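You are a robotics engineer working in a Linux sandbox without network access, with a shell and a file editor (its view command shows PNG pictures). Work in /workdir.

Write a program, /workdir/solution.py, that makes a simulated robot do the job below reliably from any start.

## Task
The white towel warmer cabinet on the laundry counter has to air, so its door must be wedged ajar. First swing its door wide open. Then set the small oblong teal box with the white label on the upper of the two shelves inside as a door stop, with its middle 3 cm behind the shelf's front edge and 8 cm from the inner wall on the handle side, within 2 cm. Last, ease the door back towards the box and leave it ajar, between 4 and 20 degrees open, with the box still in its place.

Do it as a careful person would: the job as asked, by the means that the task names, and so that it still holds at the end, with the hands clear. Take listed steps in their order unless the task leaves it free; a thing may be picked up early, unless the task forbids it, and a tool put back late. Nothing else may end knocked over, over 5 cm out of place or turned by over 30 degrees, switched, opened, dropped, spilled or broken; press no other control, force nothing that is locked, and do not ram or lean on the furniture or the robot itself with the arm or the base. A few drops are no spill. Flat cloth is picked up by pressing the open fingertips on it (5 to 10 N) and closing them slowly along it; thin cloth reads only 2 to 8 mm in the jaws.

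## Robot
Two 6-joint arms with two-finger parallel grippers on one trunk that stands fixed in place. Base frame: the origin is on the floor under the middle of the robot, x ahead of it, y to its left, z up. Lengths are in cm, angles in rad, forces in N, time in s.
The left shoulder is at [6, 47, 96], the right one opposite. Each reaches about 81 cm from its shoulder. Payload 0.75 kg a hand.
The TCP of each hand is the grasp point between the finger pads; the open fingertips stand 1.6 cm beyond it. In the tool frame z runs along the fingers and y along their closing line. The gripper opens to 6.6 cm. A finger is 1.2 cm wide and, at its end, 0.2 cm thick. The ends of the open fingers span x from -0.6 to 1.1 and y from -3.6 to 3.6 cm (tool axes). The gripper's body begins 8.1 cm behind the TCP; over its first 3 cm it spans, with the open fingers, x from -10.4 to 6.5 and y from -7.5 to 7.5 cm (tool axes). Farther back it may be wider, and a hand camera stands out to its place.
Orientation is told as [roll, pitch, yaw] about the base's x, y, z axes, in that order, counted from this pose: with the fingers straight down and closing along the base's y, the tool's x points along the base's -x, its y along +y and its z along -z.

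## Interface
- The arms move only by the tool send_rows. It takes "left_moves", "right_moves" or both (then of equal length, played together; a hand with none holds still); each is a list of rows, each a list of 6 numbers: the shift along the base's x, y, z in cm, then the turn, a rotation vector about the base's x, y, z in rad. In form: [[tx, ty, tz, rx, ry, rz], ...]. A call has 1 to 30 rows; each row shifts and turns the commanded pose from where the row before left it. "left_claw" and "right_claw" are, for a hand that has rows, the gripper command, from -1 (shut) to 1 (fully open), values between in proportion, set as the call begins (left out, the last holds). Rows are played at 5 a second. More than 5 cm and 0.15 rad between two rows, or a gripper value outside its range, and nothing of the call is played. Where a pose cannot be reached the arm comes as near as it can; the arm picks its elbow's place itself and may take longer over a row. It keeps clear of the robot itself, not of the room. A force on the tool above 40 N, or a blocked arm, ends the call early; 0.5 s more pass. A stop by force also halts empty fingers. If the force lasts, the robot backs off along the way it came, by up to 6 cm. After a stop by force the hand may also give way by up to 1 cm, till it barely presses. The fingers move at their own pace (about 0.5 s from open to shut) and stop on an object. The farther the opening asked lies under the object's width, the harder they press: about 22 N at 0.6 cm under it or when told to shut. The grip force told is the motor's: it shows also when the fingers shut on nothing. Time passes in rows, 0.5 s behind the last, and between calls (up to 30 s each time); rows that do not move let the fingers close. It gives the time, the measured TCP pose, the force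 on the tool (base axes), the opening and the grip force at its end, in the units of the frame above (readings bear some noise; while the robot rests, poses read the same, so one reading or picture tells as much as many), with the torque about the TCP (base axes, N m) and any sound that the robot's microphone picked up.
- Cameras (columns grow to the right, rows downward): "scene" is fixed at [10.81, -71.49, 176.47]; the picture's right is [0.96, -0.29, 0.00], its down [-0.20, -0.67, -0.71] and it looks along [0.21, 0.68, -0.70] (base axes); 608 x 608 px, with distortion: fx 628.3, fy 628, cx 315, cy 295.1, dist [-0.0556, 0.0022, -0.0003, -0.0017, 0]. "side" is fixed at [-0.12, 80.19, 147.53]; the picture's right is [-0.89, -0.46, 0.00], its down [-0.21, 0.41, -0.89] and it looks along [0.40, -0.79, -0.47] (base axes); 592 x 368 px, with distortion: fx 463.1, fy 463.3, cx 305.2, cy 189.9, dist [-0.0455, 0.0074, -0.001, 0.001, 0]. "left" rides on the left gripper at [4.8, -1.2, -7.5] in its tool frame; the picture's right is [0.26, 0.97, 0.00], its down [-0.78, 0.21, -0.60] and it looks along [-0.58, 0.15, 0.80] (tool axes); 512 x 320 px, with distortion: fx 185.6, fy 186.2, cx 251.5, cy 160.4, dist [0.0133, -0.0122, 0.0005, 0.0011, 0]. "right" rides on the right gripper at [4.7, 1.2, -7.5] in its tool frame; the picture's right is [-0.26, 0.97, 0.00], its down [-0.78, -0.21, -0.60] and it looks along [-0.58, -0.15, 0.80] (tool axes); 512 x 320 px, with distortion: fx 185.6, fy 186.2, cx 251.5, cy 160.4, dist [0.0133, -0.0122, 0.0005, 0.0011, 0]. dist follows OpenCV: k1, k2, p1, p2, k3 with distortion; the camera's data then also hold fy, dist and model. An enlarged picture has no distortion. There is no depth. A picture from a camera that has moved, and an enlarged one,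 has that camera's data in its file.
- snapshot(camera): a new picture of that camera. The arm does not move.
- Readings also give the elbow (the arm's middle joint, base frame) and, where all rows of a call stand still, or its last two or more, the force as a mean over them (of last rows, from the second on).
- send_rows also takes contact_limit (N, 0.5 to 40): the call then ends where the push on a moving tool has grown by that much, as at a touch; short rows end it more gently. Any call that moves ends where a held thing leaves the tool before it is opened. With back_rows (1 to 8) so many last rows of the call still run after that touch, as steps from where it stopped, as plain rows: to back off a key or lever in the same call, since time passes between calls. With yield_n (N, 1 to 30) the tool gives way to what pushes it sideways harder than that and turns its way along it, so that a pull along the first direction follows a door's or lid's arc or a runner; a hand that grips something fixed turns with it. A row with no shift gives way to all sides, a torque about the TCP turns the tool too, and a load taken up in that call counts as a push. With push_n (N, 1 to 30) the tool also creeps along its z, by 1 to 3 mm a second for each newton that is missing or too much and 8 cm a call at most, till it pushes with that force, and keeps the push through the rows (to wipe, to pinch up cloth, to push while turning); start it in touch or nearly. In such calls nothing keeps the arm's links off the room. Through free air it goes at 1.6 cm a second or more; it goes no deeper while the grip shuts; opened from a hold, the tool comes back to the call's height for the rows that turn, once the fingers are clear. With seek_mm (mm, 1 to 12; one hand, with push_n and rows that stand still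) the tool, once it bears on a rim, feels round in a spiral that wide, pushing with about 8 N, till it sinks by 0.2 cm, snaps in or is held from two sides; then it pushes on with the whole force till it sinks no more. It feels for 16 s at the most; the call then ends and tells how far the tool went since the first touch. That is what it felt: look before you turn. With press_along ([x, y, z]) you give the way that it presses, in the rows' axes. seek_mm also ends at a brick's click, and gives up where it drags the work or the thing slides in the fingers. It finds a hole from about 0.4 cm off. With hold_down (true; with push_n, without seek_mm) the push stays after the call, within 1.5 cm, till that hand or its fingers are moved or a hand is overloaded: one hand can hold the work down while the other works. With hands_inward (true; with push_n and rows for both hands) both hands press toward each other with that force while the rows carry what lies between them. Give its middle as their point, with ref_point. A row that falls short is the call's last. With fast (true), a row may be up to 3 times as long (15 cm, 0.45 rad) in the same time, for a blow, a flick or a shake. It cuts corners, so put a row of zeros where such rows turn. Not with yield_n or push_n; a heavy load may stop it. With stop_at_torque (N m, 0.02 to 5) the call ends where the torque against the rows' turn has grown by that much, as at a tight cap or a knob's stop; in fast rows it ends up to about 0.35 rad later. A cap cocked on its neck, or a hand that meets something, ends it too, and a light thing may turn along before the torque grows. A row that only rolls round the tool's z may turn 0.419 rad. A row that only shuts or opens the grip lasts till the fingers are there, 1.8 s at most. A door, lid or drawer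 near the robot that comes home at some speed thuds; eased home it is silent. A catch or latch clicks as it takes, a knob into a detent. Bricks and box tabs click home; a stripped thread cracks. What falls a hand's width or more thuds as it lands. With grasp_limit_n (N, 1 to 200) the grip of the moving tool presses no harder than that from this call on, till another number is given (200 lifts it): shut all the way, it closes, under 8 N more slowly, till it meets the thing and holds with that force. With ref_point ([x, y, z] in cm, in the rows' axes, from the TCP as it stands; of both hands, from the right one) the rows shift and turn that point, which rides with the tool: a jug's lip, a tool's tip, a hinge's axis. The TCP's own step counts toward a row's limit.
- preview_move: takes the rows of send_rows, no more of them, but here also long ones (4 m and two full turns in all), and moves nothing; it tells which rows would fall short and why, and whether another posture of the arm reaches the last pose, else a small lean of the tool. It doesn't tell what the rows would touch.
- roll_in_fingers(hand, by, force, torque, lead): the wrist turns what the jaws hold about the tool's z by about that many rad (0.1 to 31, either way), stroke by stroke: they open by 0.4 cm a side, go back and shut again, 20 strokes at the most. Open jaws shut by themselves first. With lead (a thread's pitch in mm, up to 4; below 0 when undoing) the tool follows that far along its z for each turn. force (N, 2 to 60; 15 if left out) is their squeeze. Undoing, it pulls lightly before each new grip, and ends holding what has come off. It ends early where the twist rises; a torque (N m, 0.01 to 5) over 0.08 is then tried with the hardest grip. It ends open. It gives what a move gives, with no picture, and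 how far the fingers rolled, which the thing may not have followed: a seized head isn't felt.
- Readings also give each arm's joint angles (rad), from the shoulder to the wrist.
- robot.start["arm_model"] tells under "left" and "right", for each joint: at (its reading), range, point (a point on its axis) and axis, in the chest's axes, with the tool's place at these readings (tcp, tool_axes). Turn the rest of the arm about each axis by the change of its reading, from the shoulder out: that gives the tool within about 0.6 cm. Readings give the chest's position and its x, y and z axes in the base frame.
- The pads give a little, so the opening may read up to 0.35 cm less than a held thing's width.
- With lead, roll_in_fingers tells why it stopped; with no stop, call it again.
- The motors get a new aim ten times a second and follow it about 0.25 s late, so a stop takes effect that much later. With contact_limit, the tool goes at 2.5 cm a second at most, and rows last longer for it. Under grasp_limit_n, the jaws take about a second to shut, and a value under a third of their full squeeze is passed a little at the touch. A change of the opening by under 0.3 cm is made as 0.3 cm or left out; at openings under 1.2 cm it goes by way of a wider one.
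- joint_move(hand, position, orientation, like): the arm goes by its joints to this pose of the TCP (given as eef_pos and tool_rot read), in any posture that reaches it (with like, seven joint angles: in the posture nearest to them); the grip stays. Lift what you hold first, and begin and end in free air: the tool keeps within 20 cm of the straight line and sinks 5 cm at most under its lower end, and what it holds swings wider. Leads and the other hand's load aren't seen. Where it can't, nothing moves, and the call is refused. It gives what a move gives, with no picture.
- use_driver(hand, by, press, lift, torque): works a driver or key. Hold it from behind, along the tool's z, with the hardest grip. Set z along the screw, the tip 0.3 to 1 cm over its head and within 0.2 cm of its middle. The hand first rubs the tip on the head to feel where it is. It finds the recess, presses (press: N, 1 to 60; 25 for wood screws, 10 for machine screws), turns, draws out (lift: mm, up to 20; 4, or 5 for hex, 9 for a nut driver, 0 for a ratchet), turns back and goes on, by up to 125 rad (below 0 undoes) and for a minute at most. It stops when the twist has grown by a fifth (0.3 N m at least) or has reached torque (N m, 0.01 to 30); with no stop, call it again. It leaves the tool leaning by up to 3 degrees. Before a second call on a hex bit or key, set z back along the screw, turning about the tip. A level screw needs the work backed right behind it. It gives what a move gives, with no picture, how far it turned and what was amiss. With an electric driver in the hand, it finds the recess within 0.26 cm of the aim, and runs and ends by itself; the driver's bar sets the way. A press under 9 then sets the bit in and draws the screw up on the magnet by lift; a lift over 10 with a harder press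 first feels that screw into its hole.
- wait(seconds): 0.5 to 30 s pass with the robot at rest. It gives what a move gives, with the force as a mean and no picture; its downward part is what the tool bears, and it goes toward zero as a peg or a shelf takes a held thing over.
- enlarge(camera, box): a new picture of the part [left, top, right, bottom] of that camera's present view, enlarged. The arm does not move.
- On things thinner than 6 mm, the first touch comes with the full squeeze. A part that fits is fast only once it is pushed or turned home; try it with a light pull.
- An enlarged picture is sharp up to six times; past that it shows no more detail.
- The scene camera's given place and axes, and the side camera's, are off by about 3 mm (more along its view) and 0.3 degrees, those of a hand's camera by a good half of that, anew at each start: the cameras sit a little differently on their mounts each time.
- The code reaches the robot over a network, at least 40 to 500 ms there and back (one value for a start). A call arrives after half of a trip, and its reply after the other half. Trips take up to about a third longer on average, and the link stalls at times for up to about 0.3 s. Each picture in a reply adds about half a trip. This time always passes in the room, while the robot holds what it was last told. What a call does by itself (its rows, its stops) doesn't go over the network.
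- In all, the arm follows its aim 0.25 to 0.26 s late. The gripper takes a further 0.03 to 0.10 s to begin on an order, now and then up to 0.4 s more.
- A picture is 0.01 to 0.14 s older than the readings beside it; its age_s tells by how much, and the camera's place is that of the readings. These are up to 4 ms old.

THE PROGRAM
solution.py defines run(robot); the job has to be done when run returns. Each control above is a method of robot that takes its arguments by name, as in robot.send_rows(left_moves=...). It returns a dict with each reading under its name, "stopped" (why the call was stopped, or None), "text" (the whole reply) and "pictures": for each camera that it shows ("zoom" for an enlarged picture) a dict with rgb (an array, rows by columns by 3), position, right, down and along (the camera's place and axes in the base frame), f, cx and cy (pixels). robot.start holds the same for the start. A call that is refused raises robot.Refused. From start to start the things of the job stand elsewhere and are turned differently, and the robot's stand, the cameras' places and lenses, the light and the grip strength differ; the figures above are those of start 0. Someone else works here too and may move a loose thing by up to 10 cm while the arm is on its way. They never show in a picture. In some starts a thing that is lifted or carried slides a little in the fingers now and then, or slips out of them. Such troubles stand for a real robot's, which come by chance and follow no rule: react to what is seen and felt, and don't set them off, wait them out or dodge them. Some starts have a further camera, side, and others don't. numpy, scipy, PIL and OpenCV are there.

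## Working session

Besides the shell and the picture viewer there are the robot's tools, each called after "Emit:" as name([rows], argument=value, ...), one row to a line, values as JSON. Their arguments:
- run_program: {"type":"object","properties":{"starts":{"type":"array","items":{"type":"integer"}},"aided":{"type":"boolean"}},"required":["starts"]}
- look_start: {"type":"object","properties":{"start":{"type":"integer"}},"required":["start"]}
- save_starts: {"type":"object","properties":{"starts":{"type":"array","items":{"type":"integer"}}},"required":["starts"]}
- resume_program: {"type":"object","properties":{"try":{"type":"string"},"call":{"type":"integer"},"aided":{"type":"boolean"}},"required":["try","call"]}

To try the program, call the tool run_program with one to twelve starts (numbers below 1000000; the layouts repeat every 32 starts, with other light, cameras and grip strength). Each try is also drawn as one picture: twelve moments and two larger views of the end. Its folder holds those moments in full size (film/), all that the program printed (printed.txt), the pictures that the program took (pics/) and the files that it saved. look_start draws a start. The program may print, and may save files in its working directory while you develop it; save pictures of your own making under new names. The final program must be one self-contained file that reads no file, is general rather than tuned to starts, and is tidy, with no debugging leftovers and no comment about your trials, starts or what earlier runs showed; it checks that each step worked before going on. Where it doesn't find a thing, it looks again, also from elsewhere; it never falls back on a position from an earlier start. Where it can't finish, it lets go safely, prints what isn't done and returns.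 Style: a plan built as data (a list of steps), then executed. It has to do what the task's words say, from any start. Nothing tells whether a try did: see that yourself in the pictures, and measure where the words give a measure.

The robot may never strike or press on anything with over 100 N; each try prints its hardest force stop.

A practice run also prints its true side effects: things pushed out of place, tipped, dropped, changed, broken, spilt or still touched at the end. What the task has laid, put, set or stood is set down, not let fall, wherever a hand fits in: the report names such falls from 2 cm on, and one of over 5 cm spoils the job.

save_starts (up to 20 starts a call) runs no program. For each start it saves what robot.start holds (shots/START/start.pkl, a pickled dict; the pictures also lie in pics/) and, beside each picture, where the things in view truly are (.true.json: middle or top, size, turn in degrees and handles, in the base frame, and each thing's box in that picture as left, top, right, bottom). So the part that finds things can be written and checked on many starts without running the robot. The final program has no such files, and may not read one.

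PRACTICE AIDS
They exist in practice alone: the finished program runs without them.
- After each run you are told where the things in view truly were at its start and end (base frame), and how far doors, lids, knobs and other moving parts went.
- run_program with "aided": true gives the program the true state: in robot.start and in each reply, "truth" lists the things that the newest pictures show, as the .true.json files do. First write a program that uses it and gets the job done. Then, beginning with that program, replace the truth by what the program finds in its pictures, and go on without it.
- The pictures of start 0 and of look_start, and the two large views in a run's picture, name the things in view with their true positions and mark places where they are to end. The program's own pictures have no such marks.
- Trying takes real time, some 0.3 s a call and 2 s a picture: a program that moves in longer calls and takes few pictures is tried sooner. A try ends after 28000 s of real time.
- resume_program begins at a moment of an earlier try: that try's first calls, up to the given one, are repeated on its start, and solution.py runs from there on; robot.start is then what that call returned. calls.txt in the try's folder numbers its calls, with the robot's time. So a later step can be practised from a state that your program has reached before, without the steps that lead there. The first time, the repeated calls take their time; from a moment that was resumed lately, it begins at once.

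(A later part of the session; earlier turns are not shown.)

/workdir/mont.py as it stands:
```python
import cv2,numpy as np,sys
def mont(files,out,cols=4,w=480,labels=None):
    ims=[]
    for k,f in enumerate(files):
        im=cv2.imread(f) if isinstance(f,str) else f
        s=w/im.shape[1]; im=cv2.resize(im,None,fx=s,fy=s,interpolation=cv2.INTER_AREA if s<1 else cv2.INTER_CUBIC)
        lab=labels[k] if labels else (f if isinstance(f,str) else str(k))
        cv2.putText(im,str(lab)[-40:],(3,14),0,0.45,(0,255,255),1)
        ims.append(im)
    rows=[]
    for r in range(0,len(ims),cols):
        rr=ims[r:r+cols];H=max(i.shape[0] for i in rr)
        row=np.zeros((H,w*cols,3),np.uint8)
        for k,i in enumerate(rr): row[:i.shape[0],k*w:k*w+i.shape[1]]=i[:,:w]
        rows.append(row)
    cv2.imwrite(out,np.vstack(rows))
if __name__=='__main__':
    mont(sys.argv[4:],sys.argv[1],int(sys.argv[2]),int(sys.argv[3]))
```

View /workdir/v/m1.png

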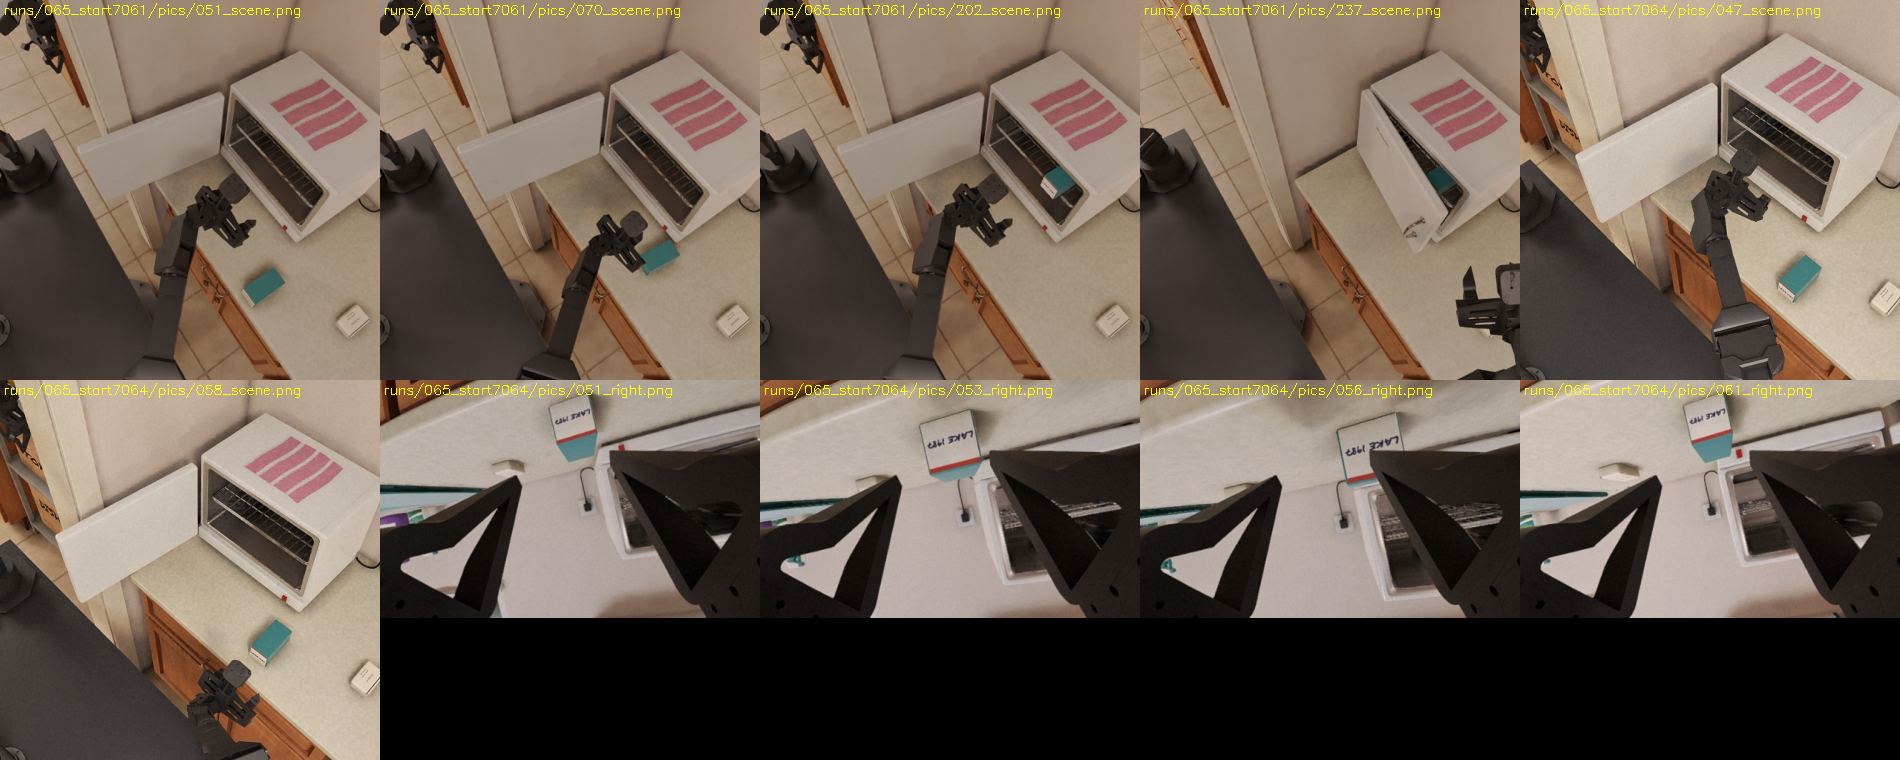

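Emit:
run_program(starts=[7067,7068,7069,7070,7071,7072,7073,7074,7075,7076,7077,7080])

```text
start 7067: the program ran to its end; ended at 213 s after 98 calls; force stops 0; side effects: none; picture: runs/066_start7067/film.png
truly, at the start (base frame, cm): towel warmer door middle [61.3, -1.1, 100.9], turned to 0.0 degrees (shut 0.0, open 110.0); slide box middle [46.7, -26.1, 83.7], turned -90.0 degrees
truly, at the end (base frame, cm): towel warmer door middle [57.2, -1.0, 100.9], turned to 11.2 degrees (shut 0.0, open 110.0); slide box middle [67.0, -11.2, 103.5], turned -85.0 degrees; wrapped soap middle [60.0, -45.2, 82.4], turned -180.0 degrees; towel warmer switch middle [61.4, -16.0, 84.4], turned to -7.0 degrees (shut -7.0, open 7.0)
truly, parts that move: towel warmer door turns from 0 (shut) to 110 (open) degrees: 0 at the start, 0 to 95.2 on the way, 11.2 at the end; towel warmer switch turns from -7 (shut) to 7 (open) degrees: -7 at the start, -7 to -7 on the way, -7 at the end; cleaning top drawer slides from 0 (shut) to 360 (open) mm: 0 at the start, 0 to 0 on the way, 0 at the end
done: find the cabinet
done: pull the door open by its handle
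done: swing the door wide open
done: look into the open cabinet
done: find the box
done: pick up the box
done: set the box on the upper shelf
done: have the door wide open
done: check the box's place
done: ease the door back until it is ajar
done: check the door and the box through the gap
done: clear the hands

start 7068: the program ran to its end; ended at 195 s after 95 calls; force stops 0; side effects: none; picture: runs/066_start7068/film.png
truly, at the start (base frame, cm): towel warmer door middle [61.3, -1.1, 100.9], turned to 0.0 degrees (shut 0.0, open 110.0); slide box middle [46.6, -26.8, 83.7], turned -90.0 degrees
truly, at the end (base frame, cm): towel warmer door middle [57.2, -1.0, 100.9], turned to 11.2 degrees (shut 0.0, open 110.0); slide box middle [67.0, -11.0, 103.5], turned -85.0 degrees; wrapped soap middle [60.0, -48.9, 82.4], turned 180.0 degrees; towel warmer switch middle [61.3, -16.0, 84.4], turned to -7.0 degrees (shut -7.0, open 7.0); dish cloth middle [77.1, -1.3, 115.1], its own corners [[67.7, 8.6, 115.1], [67.1, -10.1, 115.1], [85.9, -10.8, 115.2], [86.5, 7.9, 115.2]], 100% lying open
truly, parts that move: towel warmer door turns from 0 (shut) to 110 (open) degrees: 0 at the start, 0 to 96.8 on the way, 11.2 at the end; towel warmer switch turns from -7 (shut) to 7 (open) degrees: -7 at the start, -7 to -7 on the way, -7 at the end; cleaning top drawer slides from 0 (shut) to 360 (open) mm: 0 at the start, 0 to 0 on the way, 0 at the end
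done: find the cabinet
done: pull the door open by its handle
done: swing the door wide open
done: look into the open cabinet
done: find the box
done: pick up the box
done: set the box on the upper shelf
done: have the door wide open
done: check the box's place
done: ease the door back until it is ajar
done: check the door and the box through the gap
done: clear the hands

start 7069: the program ran to its end; ended at 202 s after 90 calls; force stops 0; side effects: none; picture: runs/066_start7069/film.png
truly, at the start (base frame, cm): towel warmer door middle [61.3, 23.9, 100.9], turned to 0.0 degrees (shut 0.0, open 110.0); slide box middle [43.6, -0.5, 83.7], turned -90.0 degrees
truly, at the end (base frame, cm): towel warmer door middle [57.4, 24.0, 100.9], turned to 10.8 degrees (shut 0.0, open 110.0); slide box middle [66.8, 13.8, 103.5], turned -90.0 degrees; top towel warmer shelf top [75.8, 24.0, 100.8], turned -90.0 degrees; dish cloth middle [77.1, 23.8, 115.1], its own corners [[67.7, 33.7, 115.1], [67.1, 14.9, 115.1], [86.0, 14.3, 115.2], [86.5, 33.0, 115.2]], 100% lying open
truly, parts that move: towel warmer door turns from 0 (shut) to 110 (open) degrees: 0 at the start, 0 to 97.4 on the way, 10.8 at the end; towel warmer switch turns from -7 (shut) to 7 (open) degrees: -7 at the start, -7 to -7 on the way, -7 at the end; cleaning top drawer slides from 0 (shut) to 360 (open) mm: 0 at the start, 0 to 0 on the way, 0 at the end
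done: find the cabinet
done: pull the door open by its handle
done: swing the door wide open
done: look into the open cabinet
done: find the box
done: pick up the box
done: set the box on the upper shelf
done: have the door wide open
done: check the box's place
done: ease the door back until it is ajar
done: check the door and the box through the gap
done: clear the hands

start 7070: the program ran to its end; ended at 266 s after 106 calls; force stops 0; side effects: none; picture: runs/066_start7070/film.png
truly, at the start (base frame, cm): towel warmer door middle [61.3, -1.1, 100.9], turned to 0.0 degrees (shut 0.0, open 110.0); slide box middle [43.5, -29.0, 83.7], turned -90.0 degrees
truly, at the end (base frame, cm): towel warmer door middle [57.3, -1.0, 100.9], turned to 10.9 degrees (shut 0.0, open 110.0); slide box middle [66.7, -11.5, 103.5], turned -83.0 degrees; wrapped soap middle [60.0, -47.0, 82.4], turned -180.0 degrees; towel warmer switch middle [61.4, -16.0, 84.4], turned to -7.0 degrees (shut -7.0, open 7.0)
truly, parts that move: towel warmer door turns from 0 (shut) to 110 (open) degrees: 0 at the start, 0 to 96.6 on the way, 10.9 at the end; towel warmer switch turns from -7 (shut) to 7 (open) degrees: -7 at the start, -7 to -7 on the way, -7 at the end; cleaning top drawer slides from 0 (shut) to 360 (open) mm: 0 at the start, 0 to 0 on the way, 0 at the end
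done: find the cabinet
done: pull the door open by its handle
done: swing the door wide open
done: look into the open cabinet
done: find the box
done: pick up the box
done: set the box on the upper shelf
done: have the door wide open
done: check the box's place
done: ease the door back until it is ajar
done: check the door and the box through the gap
done: clear the hands

start 7071: the program ran to its end; ended at 204 s after 91 calls; force stops 0; side effects: none; picture: runs/066_start7071/film.png
truly, at the start (base frame, cm): towel warmer door middle [61.3, 23.9, 100.9], turned to 0.0 degrees (shut 0.0, open 110.0); slide box middle [43.2, -2.6, 83.7], turned -90.0 degrees
truly, at the end (base frame, cm): towel warmer door middle [57.2, 24.0, 100.9], turned to 11.4 degrees (shut 0.0, open 110.0); slide box middle [66.9, 13.4, 103.5], turned -91.0 degrees; top towel warmer shelf top [75.8, 24.0, 100.8], turned -90.0 degrees; dish cloth middle [77.1, 23.8, 115.1], its own corners [[67.7, 33.7, 115.1], [67.1, 14.9, 115.1], [86.0, 14.3, 115.2], [86.5, 33.0, 115.2]], 100% lying open
truly, parts that move: towel warmer door turns from 0 (shut) to 110 (open) degrees: 0 at the start, 0 to 96.3 on the way, 11.4 at the end; towel warmer switch turns from -7 (shut) to 7 (open) degrees: -7 at the start, -7 to -7 on the way, -7 at the end; cleaning top drawer slides from 0 (shut) to 360 (open) mm: 0 at the start, 0 to 0 on the way, 0 at the end
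done: find the cabinet
done: pull the door open by its handle
done: swing the door wide open
done: look into the open cabinet
done: find the box
done: pick up the box
done: set the box on the upper shelf
done: have the door wide open
done: check the box's place
done: ease the door back until it is ajar
done: check the door and the box through the gap
done: clear the hands

start 7072: the program ran to its end; ended at 204 s after 96 calls; force stops 0; side effects: none; picture: runs/066_start7072/film.png
truly, at the start (base frame, cm): towel warmer door middle [61.3, 23.9, 100.9], turned to 0.0 degrees (shut 0.0, open 110.0); slide box middle [44.0, -0.8, 83.7], turned -90.0 degrees
truly, at the end (base frame, cm): towel warmer door middle [57.2, 24.0, 100.9], turned to 11.4 degrees (shut 0.0, open 110.0); slide box middle [66.8, 14.0, 103.5], turned -90.0 degrees; top towel warmer shelf top [75.8, 24.0, 100.8], turned -90.0 degrees; towel warmer switch middle [61.4, 9.0, 84.4], turned to -7.0 degrees (shut -7.0, open 7.0); wrapped soap middle [60.0, -22.0, 82.4], turned -180.0 degrees; dish cloth middle [77.1, 23.8, 115.1], its own corners [[67.7, 33.7, 115.1], [67.1, 14.9, 115.1], [86.0, 14.3, 115.2], [86.5, 33.0, 115.2]], 100% lying open; towel warmer plug middle [93.8, -4.0, 101.0], turned -90.0 degrees
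truly, parts that move: towel warmer door turns from 0 (shut) to 110 (open) degrees: 0 at the start, 0 to 94.6 on the way, 11.4 at the end; towel warmer switch turns from -7 (shut) to 7 (open) degrees: -7 at the start, -7 to -7 on the way, -7 at the end; cleaning top drawer slides from 0 (shut) to 360 (open) mm: 0 at the start, 0 to 0 on the way, 0 at the end
done: find the cabinet
done: pull the door open by its handle
done: swing the door wide open
done: look into the open cabinet
done: find the box
did not work: pick up the box
done: find the box
done: pick up the box
done: set the box on the upper shelf
done: have the door wide open
done: check the box's place
done: ease the door back until it is ajar
done: check the door and the box through the gap
done: clear the hands

start 7073: the program ran to its end; ended at 248 s after 101 calls; force stops 0; side effects: none; picture: runs/066_start7073/film.png
truly, at the start (base frame, cm): towel warmer door middle [66.3, -6.1, 100.9], turned to 0.0 degrees (shut 0.0, open 110.0); slide box middle [48.3, -30.3, 83.7], turned -90.0 degrees
truly, at the end (base frame, cm): towel warmer door middle [62.2, -6.0, 100.9], turned to 11.4 degrees (shut 0.0, open 110.0); slide box middle [71.8, -16.5, 103.5], turned -86.0 degrees; top towel warmer shelf top [80.8, -6.0, 100.8], turned -90.0 degrees
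truly, parts that move: towel warmer door turns from 0 (shut) to 110 (open) degrees: 0 at the start, 0 to 97.1 on the way, 11.4 at the end; towel warmer switch turns from -7 (shut) to 7 (open) degrees: -7 at the start, -7 to -7 on the way, -7 at the end; cleaning top drawer slides from 0 (shut) to 360 (open) mm: 0 at the start, 0 to 0 on the way, 0 at the end
done: find the cabinet
done: pull the door open by its handle
done: swing the door wide open
done: look into the open cabinet
done: find the box
done: pick up the box
done: set the box on the upper shelf
done: have the door wide open
done: check the box's place
done: ease the door back until it is ajar
done: check the door and the box through the gap
done: clear the hands

start 7074: the program ran to its end; ended at 223 s after 96 calls; force stops 0; side effects: none; picture: runs/066_start7074/film.png
truly, at the start (base frame, cm): towel warmer door middle [61.3, -1.1, 100.9], turned to 0.0 degrees (shut 0.0, open 110.0); slide box middle [44.2, -27.8, 83.7], turned -90.0 degrees
truly, at the end (base frame, cm): towel warmer door middle [57.3, -1.0, 100.9], turned to 11.1 degrees (shut 0.0, open 110.0); slide box middle [67.2, -11.2, 103.5], turned -90.0 degrees; wrapped soap middle [60.0, -46.3, 82.4], turned 180.0 degrees; towel warmer switch middle [61.3, -16.0, 84.4], turned to -7.0 degrees (shut -7.0, open 7.0)
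truly, parts that move: towel warmer door turns from 0 (shut) to 110 (open) degrees: 0 at the start, 0 to 95.9 on the way, 11.1 at the end; towel warmer switch turns from -7 (shut) to 7 (open) degrees: -7 at the start, -7 to -7 on the way, -7 at the end; cleaning top drawer slides from 0 (shut) to 360 (open) mm: 0 at the start, 0 to 0 on the way, 0 at the end
done: find the cabinet
done: pull the door open by its handle
done: swing the door wide open
done: look into the open cabinet
done: find the box
done: pick up the box
done: set the box on the upper shelf
done: have the door wide open
done: check the box's place
done: ease the door back until it is ajar
done: check the door and the box through the gap
done: clear the hands

start 7075: the program ran to its end; ended at 248 s after 101 calls; force stops 0; side effects: none; picture: runs/066_start7075/film.png
truly, at the start (base frame, cm): towel warmer door middle [61.3, -1.1, 100.9], turned to 0.0 degrees (shut 0.0, open 110.0); slide box middle [45.5, -28.1, 83.7], turned -90.0 degrees
truly, at the end (base frame, cm): towel warmer door middle [57.3, -1.0, 100.9], turned to 10.9 degrees (shut 0.0, open 110.0); slide box middle [66.9, -11.1, 103.5], turned -90.0 degrees; wrapped soap middle [61.2, -47.0, 82.4], turned 180.0 degrees; towel warmer switch middle [61.3, -16.0, 84.4], turned to -7.0 degrees (shut -7.0, open 7.0)
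truly, parts that move: towel warmer door turns from 0 (shut) to 110 (open) degrees: 0 at the start, 0 to 96.2 on the way, 10.9 at the end; towel warmer switch turns from -7 (shut) to 7 (open) degrees: -7 at the start, -7 to -7 on the way, -7 at the end; cleaning top drawer slides from 0 (shut) to 360 (open) mm: 0 at the start, 0 to 0 on the way, 0 at the end
done: find the cabinet
done: pull the door open by its handle
done: swing the door wide open
done: look into the open cabinet
done: find the box
done: pick up the box
done: set the box on the upper shelf
done: have the door wide open
done: check the box's place
done: ease the door back until it is ajar
done: check the door and the box through the gap
done: clear the hands

start 7076: the program ran to its end; ended at 261 s after 100 calls; force stops 0; side effects: none; picture: runs/066_start7076/film.png
truly, at the start (base frame, cm): towel warmer door middle [61.3, -1.1, 100.9], turned to 0.0 degrees (shut 0.0, open 110.0); slide box middle [43.6, -26.9, 83.7], turned -90.0 degrees
truly, at the end (base frame, cm): towel warmer door middle [57.3, -1.0, 100.9], turned to 10.9 degrees (shut 0.0, open 110.0); slide box middle [66.7, -11.1, 103.5], turned -85.0 degrees; top towel warmer shelf top [75.8, -1.0, 100.8], turned -90.0 degrees; wrapped soap middle [60.0, -45.4, 82.4], turned 180.0 degrees; towel warmer switch middle [61.3, -16.0, 84.4], turned to -7.0 degrees (shut -7.0, open 7.0)
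truly, parts that move: towel warmer door turns from 0 (shut) to 110 (open) degrees: 0 at the start, 0 to 96.5 on the way, 10.9 at the end; towel warmer switch turns from -7 (shut) to 7 (open) degrees: -7 at the start, -7 to -7 on the way, -7 at the end; cleaning top drawer slides from 0 (shut) to 360 (open) mm: 0 at the start, 0 to 0 on the way, 0 at the end
done: find the cabinet
done: pull the door open by its handle
done: swing the door wide open
done: look into the open cabinet
done: find the box
done: pick up the box
done: set the box on the upper shelf
done: have the door wide open
done: check the box's place
done: ease the door back until it is ajar
done: check the door and the box through the gap
done: clear the hands

start 7077: the program ran to its end; ended at 185 s after 90 calls; force stops 0; side effects: none; picture: runs/066_start7077/film.png
truly, at the start (base frame, cm): towel warmer door middle [61.3, 23.9, 100.9], turned to 0.0 degrees (shut 0.0, open 110.0); slide box middle [45.7, -3.4, 83.7], turned -90.0 degrees
truly, at the end (base frame, cm): towel warmer door middle [57.1, 24.0, 100.9], turned to 11.5 degrees (shut 0.0, open 110.0); slide box middle [66.9, 14.2, 103.5], turned -89.0 degrees; top towel warmer shelf top [75.8, 24.0, 100.8], turned -90.0 degrees; dish cloth middle [77.1, 23.8, 115.1], its own corners [[67.7, 33.7, 115.1], [67.1, 14.9, 115.1], [86.0, 14.3, 115.2], [86.5, 33.0, 115.2]], 100% lying open
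truly, parts that move: towel warmer door turns from 0 (shut) to 110 (open) degrees: 0 at the start, 0 to 96 on the way, 11.5 at the end; towel warmer switch turns from -7 (shut) to 7 (open) degrees: -7 at the start, -7 to -7 on the way, -7 at the end; cleaning top drawer slides from 0 (shut) to 360 (open) mm: 0 at the start, 0 to 0 on the way, 0 at the end
done: find the cabinet
done: pull the door open by its handle
done: swing the door wide open
done: look into the open cabinet
done: find the box
done: pick up the box
done: set the box on the upper shelf
done: have the door wide open
done: check the box's place
done: ease the door back until it is ajar
done: check the door and the box through the gap
done: clear the hands

start 7080: the program ran to its end; ended at 194 s after 95 calls; force stops 0; side effects: none; picture: runs/066_start7080/film.png
truly, at the start (base frame, cm): towel warmer door middle [66.3, 23.9, 100.9], turned to 0.0 degrees (shut 0.0, open 110.0); slide box middle [49.1, -2.7, 83.7], turned -90.0 degrees
truly, at the end (base frame, cm): towel warmer door middle [62.2, 24.0, 100.9], turned to 11.4 degrees (shut 0.0, open 110.0); slide box middle [72.0, 13.7, 103.5], turned -99.0 degrees; top towel warmer shelf top [80.8, 24.0, 100.8], turned -90.0 degrees; dish cloth middle [82.1, 23.8, 115.1], its own corners [[72.7, 33.7, 115.1], [72.1, 14.9, 115.1], [91.0, 14.3, 115.2], [91.5, 33.0, 115.2]], 100% lying open
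truly, parts that move: towel warmer door turns from 0 (shut) to 110 (open) degrees: 0 at the start, 0 to 96.4 on the way, 11.4 at the end; towel warmer switch turns from -7 (shut) to 7 (open) degrees: -7 at the start, -7 to -7 on the way, -7 at the end; cleaning top drawer slides from 0 (shut) to 360 (open) mm: 0 at the start, 0 to 0 on the way, 0 at the end
done: find the cabinet
done: pull the door open by its handle
done: swing the door wide open
done: look into the open cabinet
done: find the box
done: pick up the box
done: set the box on the upper shelf
done: have the door wide open
done: check the box's place
done: ease the door back until it is ajar
done: check the door and the box through the gap
done: clear the hands
```

```bash
cd /workdir && cmp solution.py solution_v6.py && cmp solution.py runs/066_start7080/solution.py && echo same && grep -n -E 'open\(|truth|pickle|import ' solution.py; awk 'length>120' solution.py | wc -l; P=runs/066_start7072/pics; python mont.py v/m1.png 5 380 $(ls $P/*_scene.png | sed -n '7,8p') $(ls $P/*_left.png | sed -n '7,9p'); python - <<'E'
import glob,cv2
from mont import mont
ds=sorted(glob.glob('runs/065_*')+glob.glob('runs/066_*'))
mont([sorted(glob.glob(d+'/pics/*_scene.png'))[-1] for d in ds],'v/m2.png',8,240,[d[-4:] for d in ds])
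E
```

```text
same
11:import itertools
12:from collections import namedtuple
13:from functools import cached_property
15:import cv2
16:import numpy as np
17:from scipy.optimize import least_squares
18:from scipy.spatial.transform import Rotation
1311:    def check_open(self):
1485:    def keep_open(self):
0
```

View /workdir/v/m1.png

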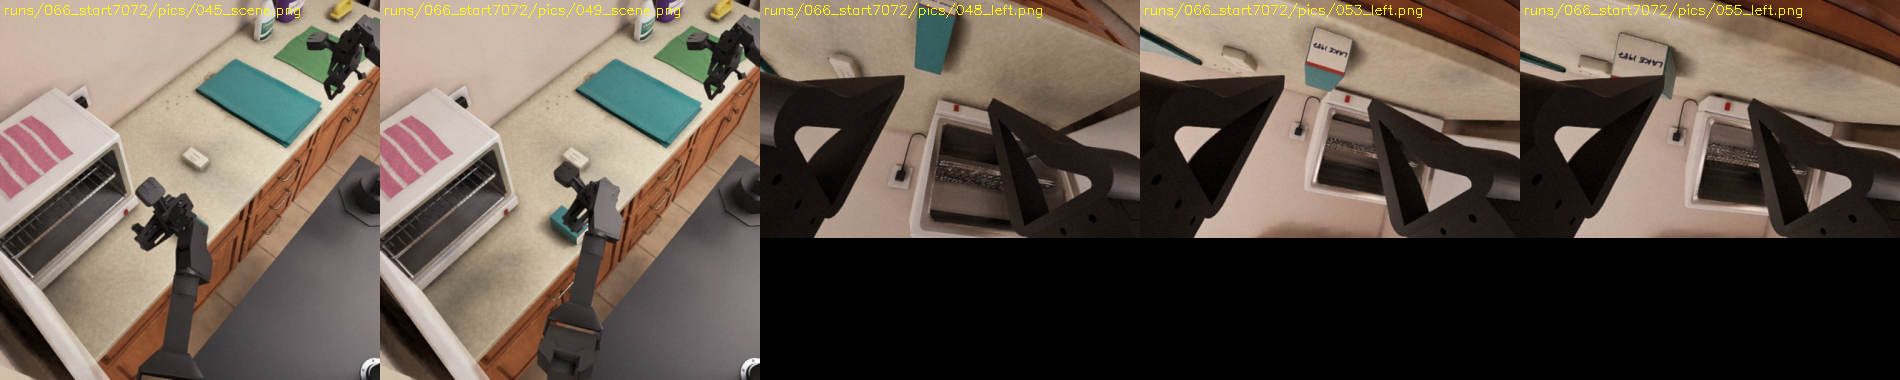

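View /workdir/v/m2.png

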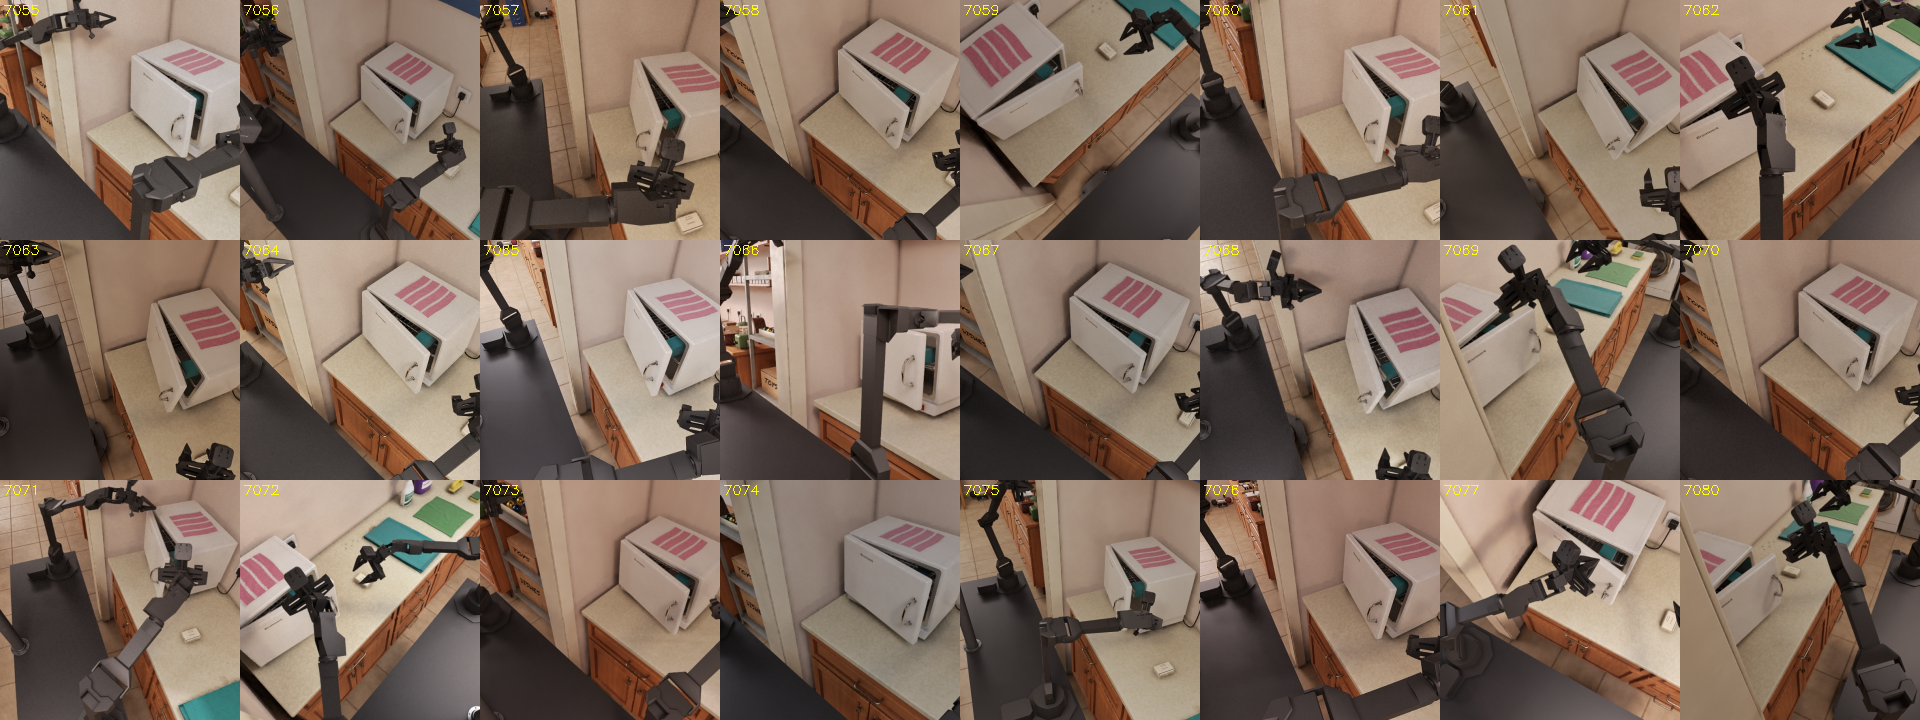

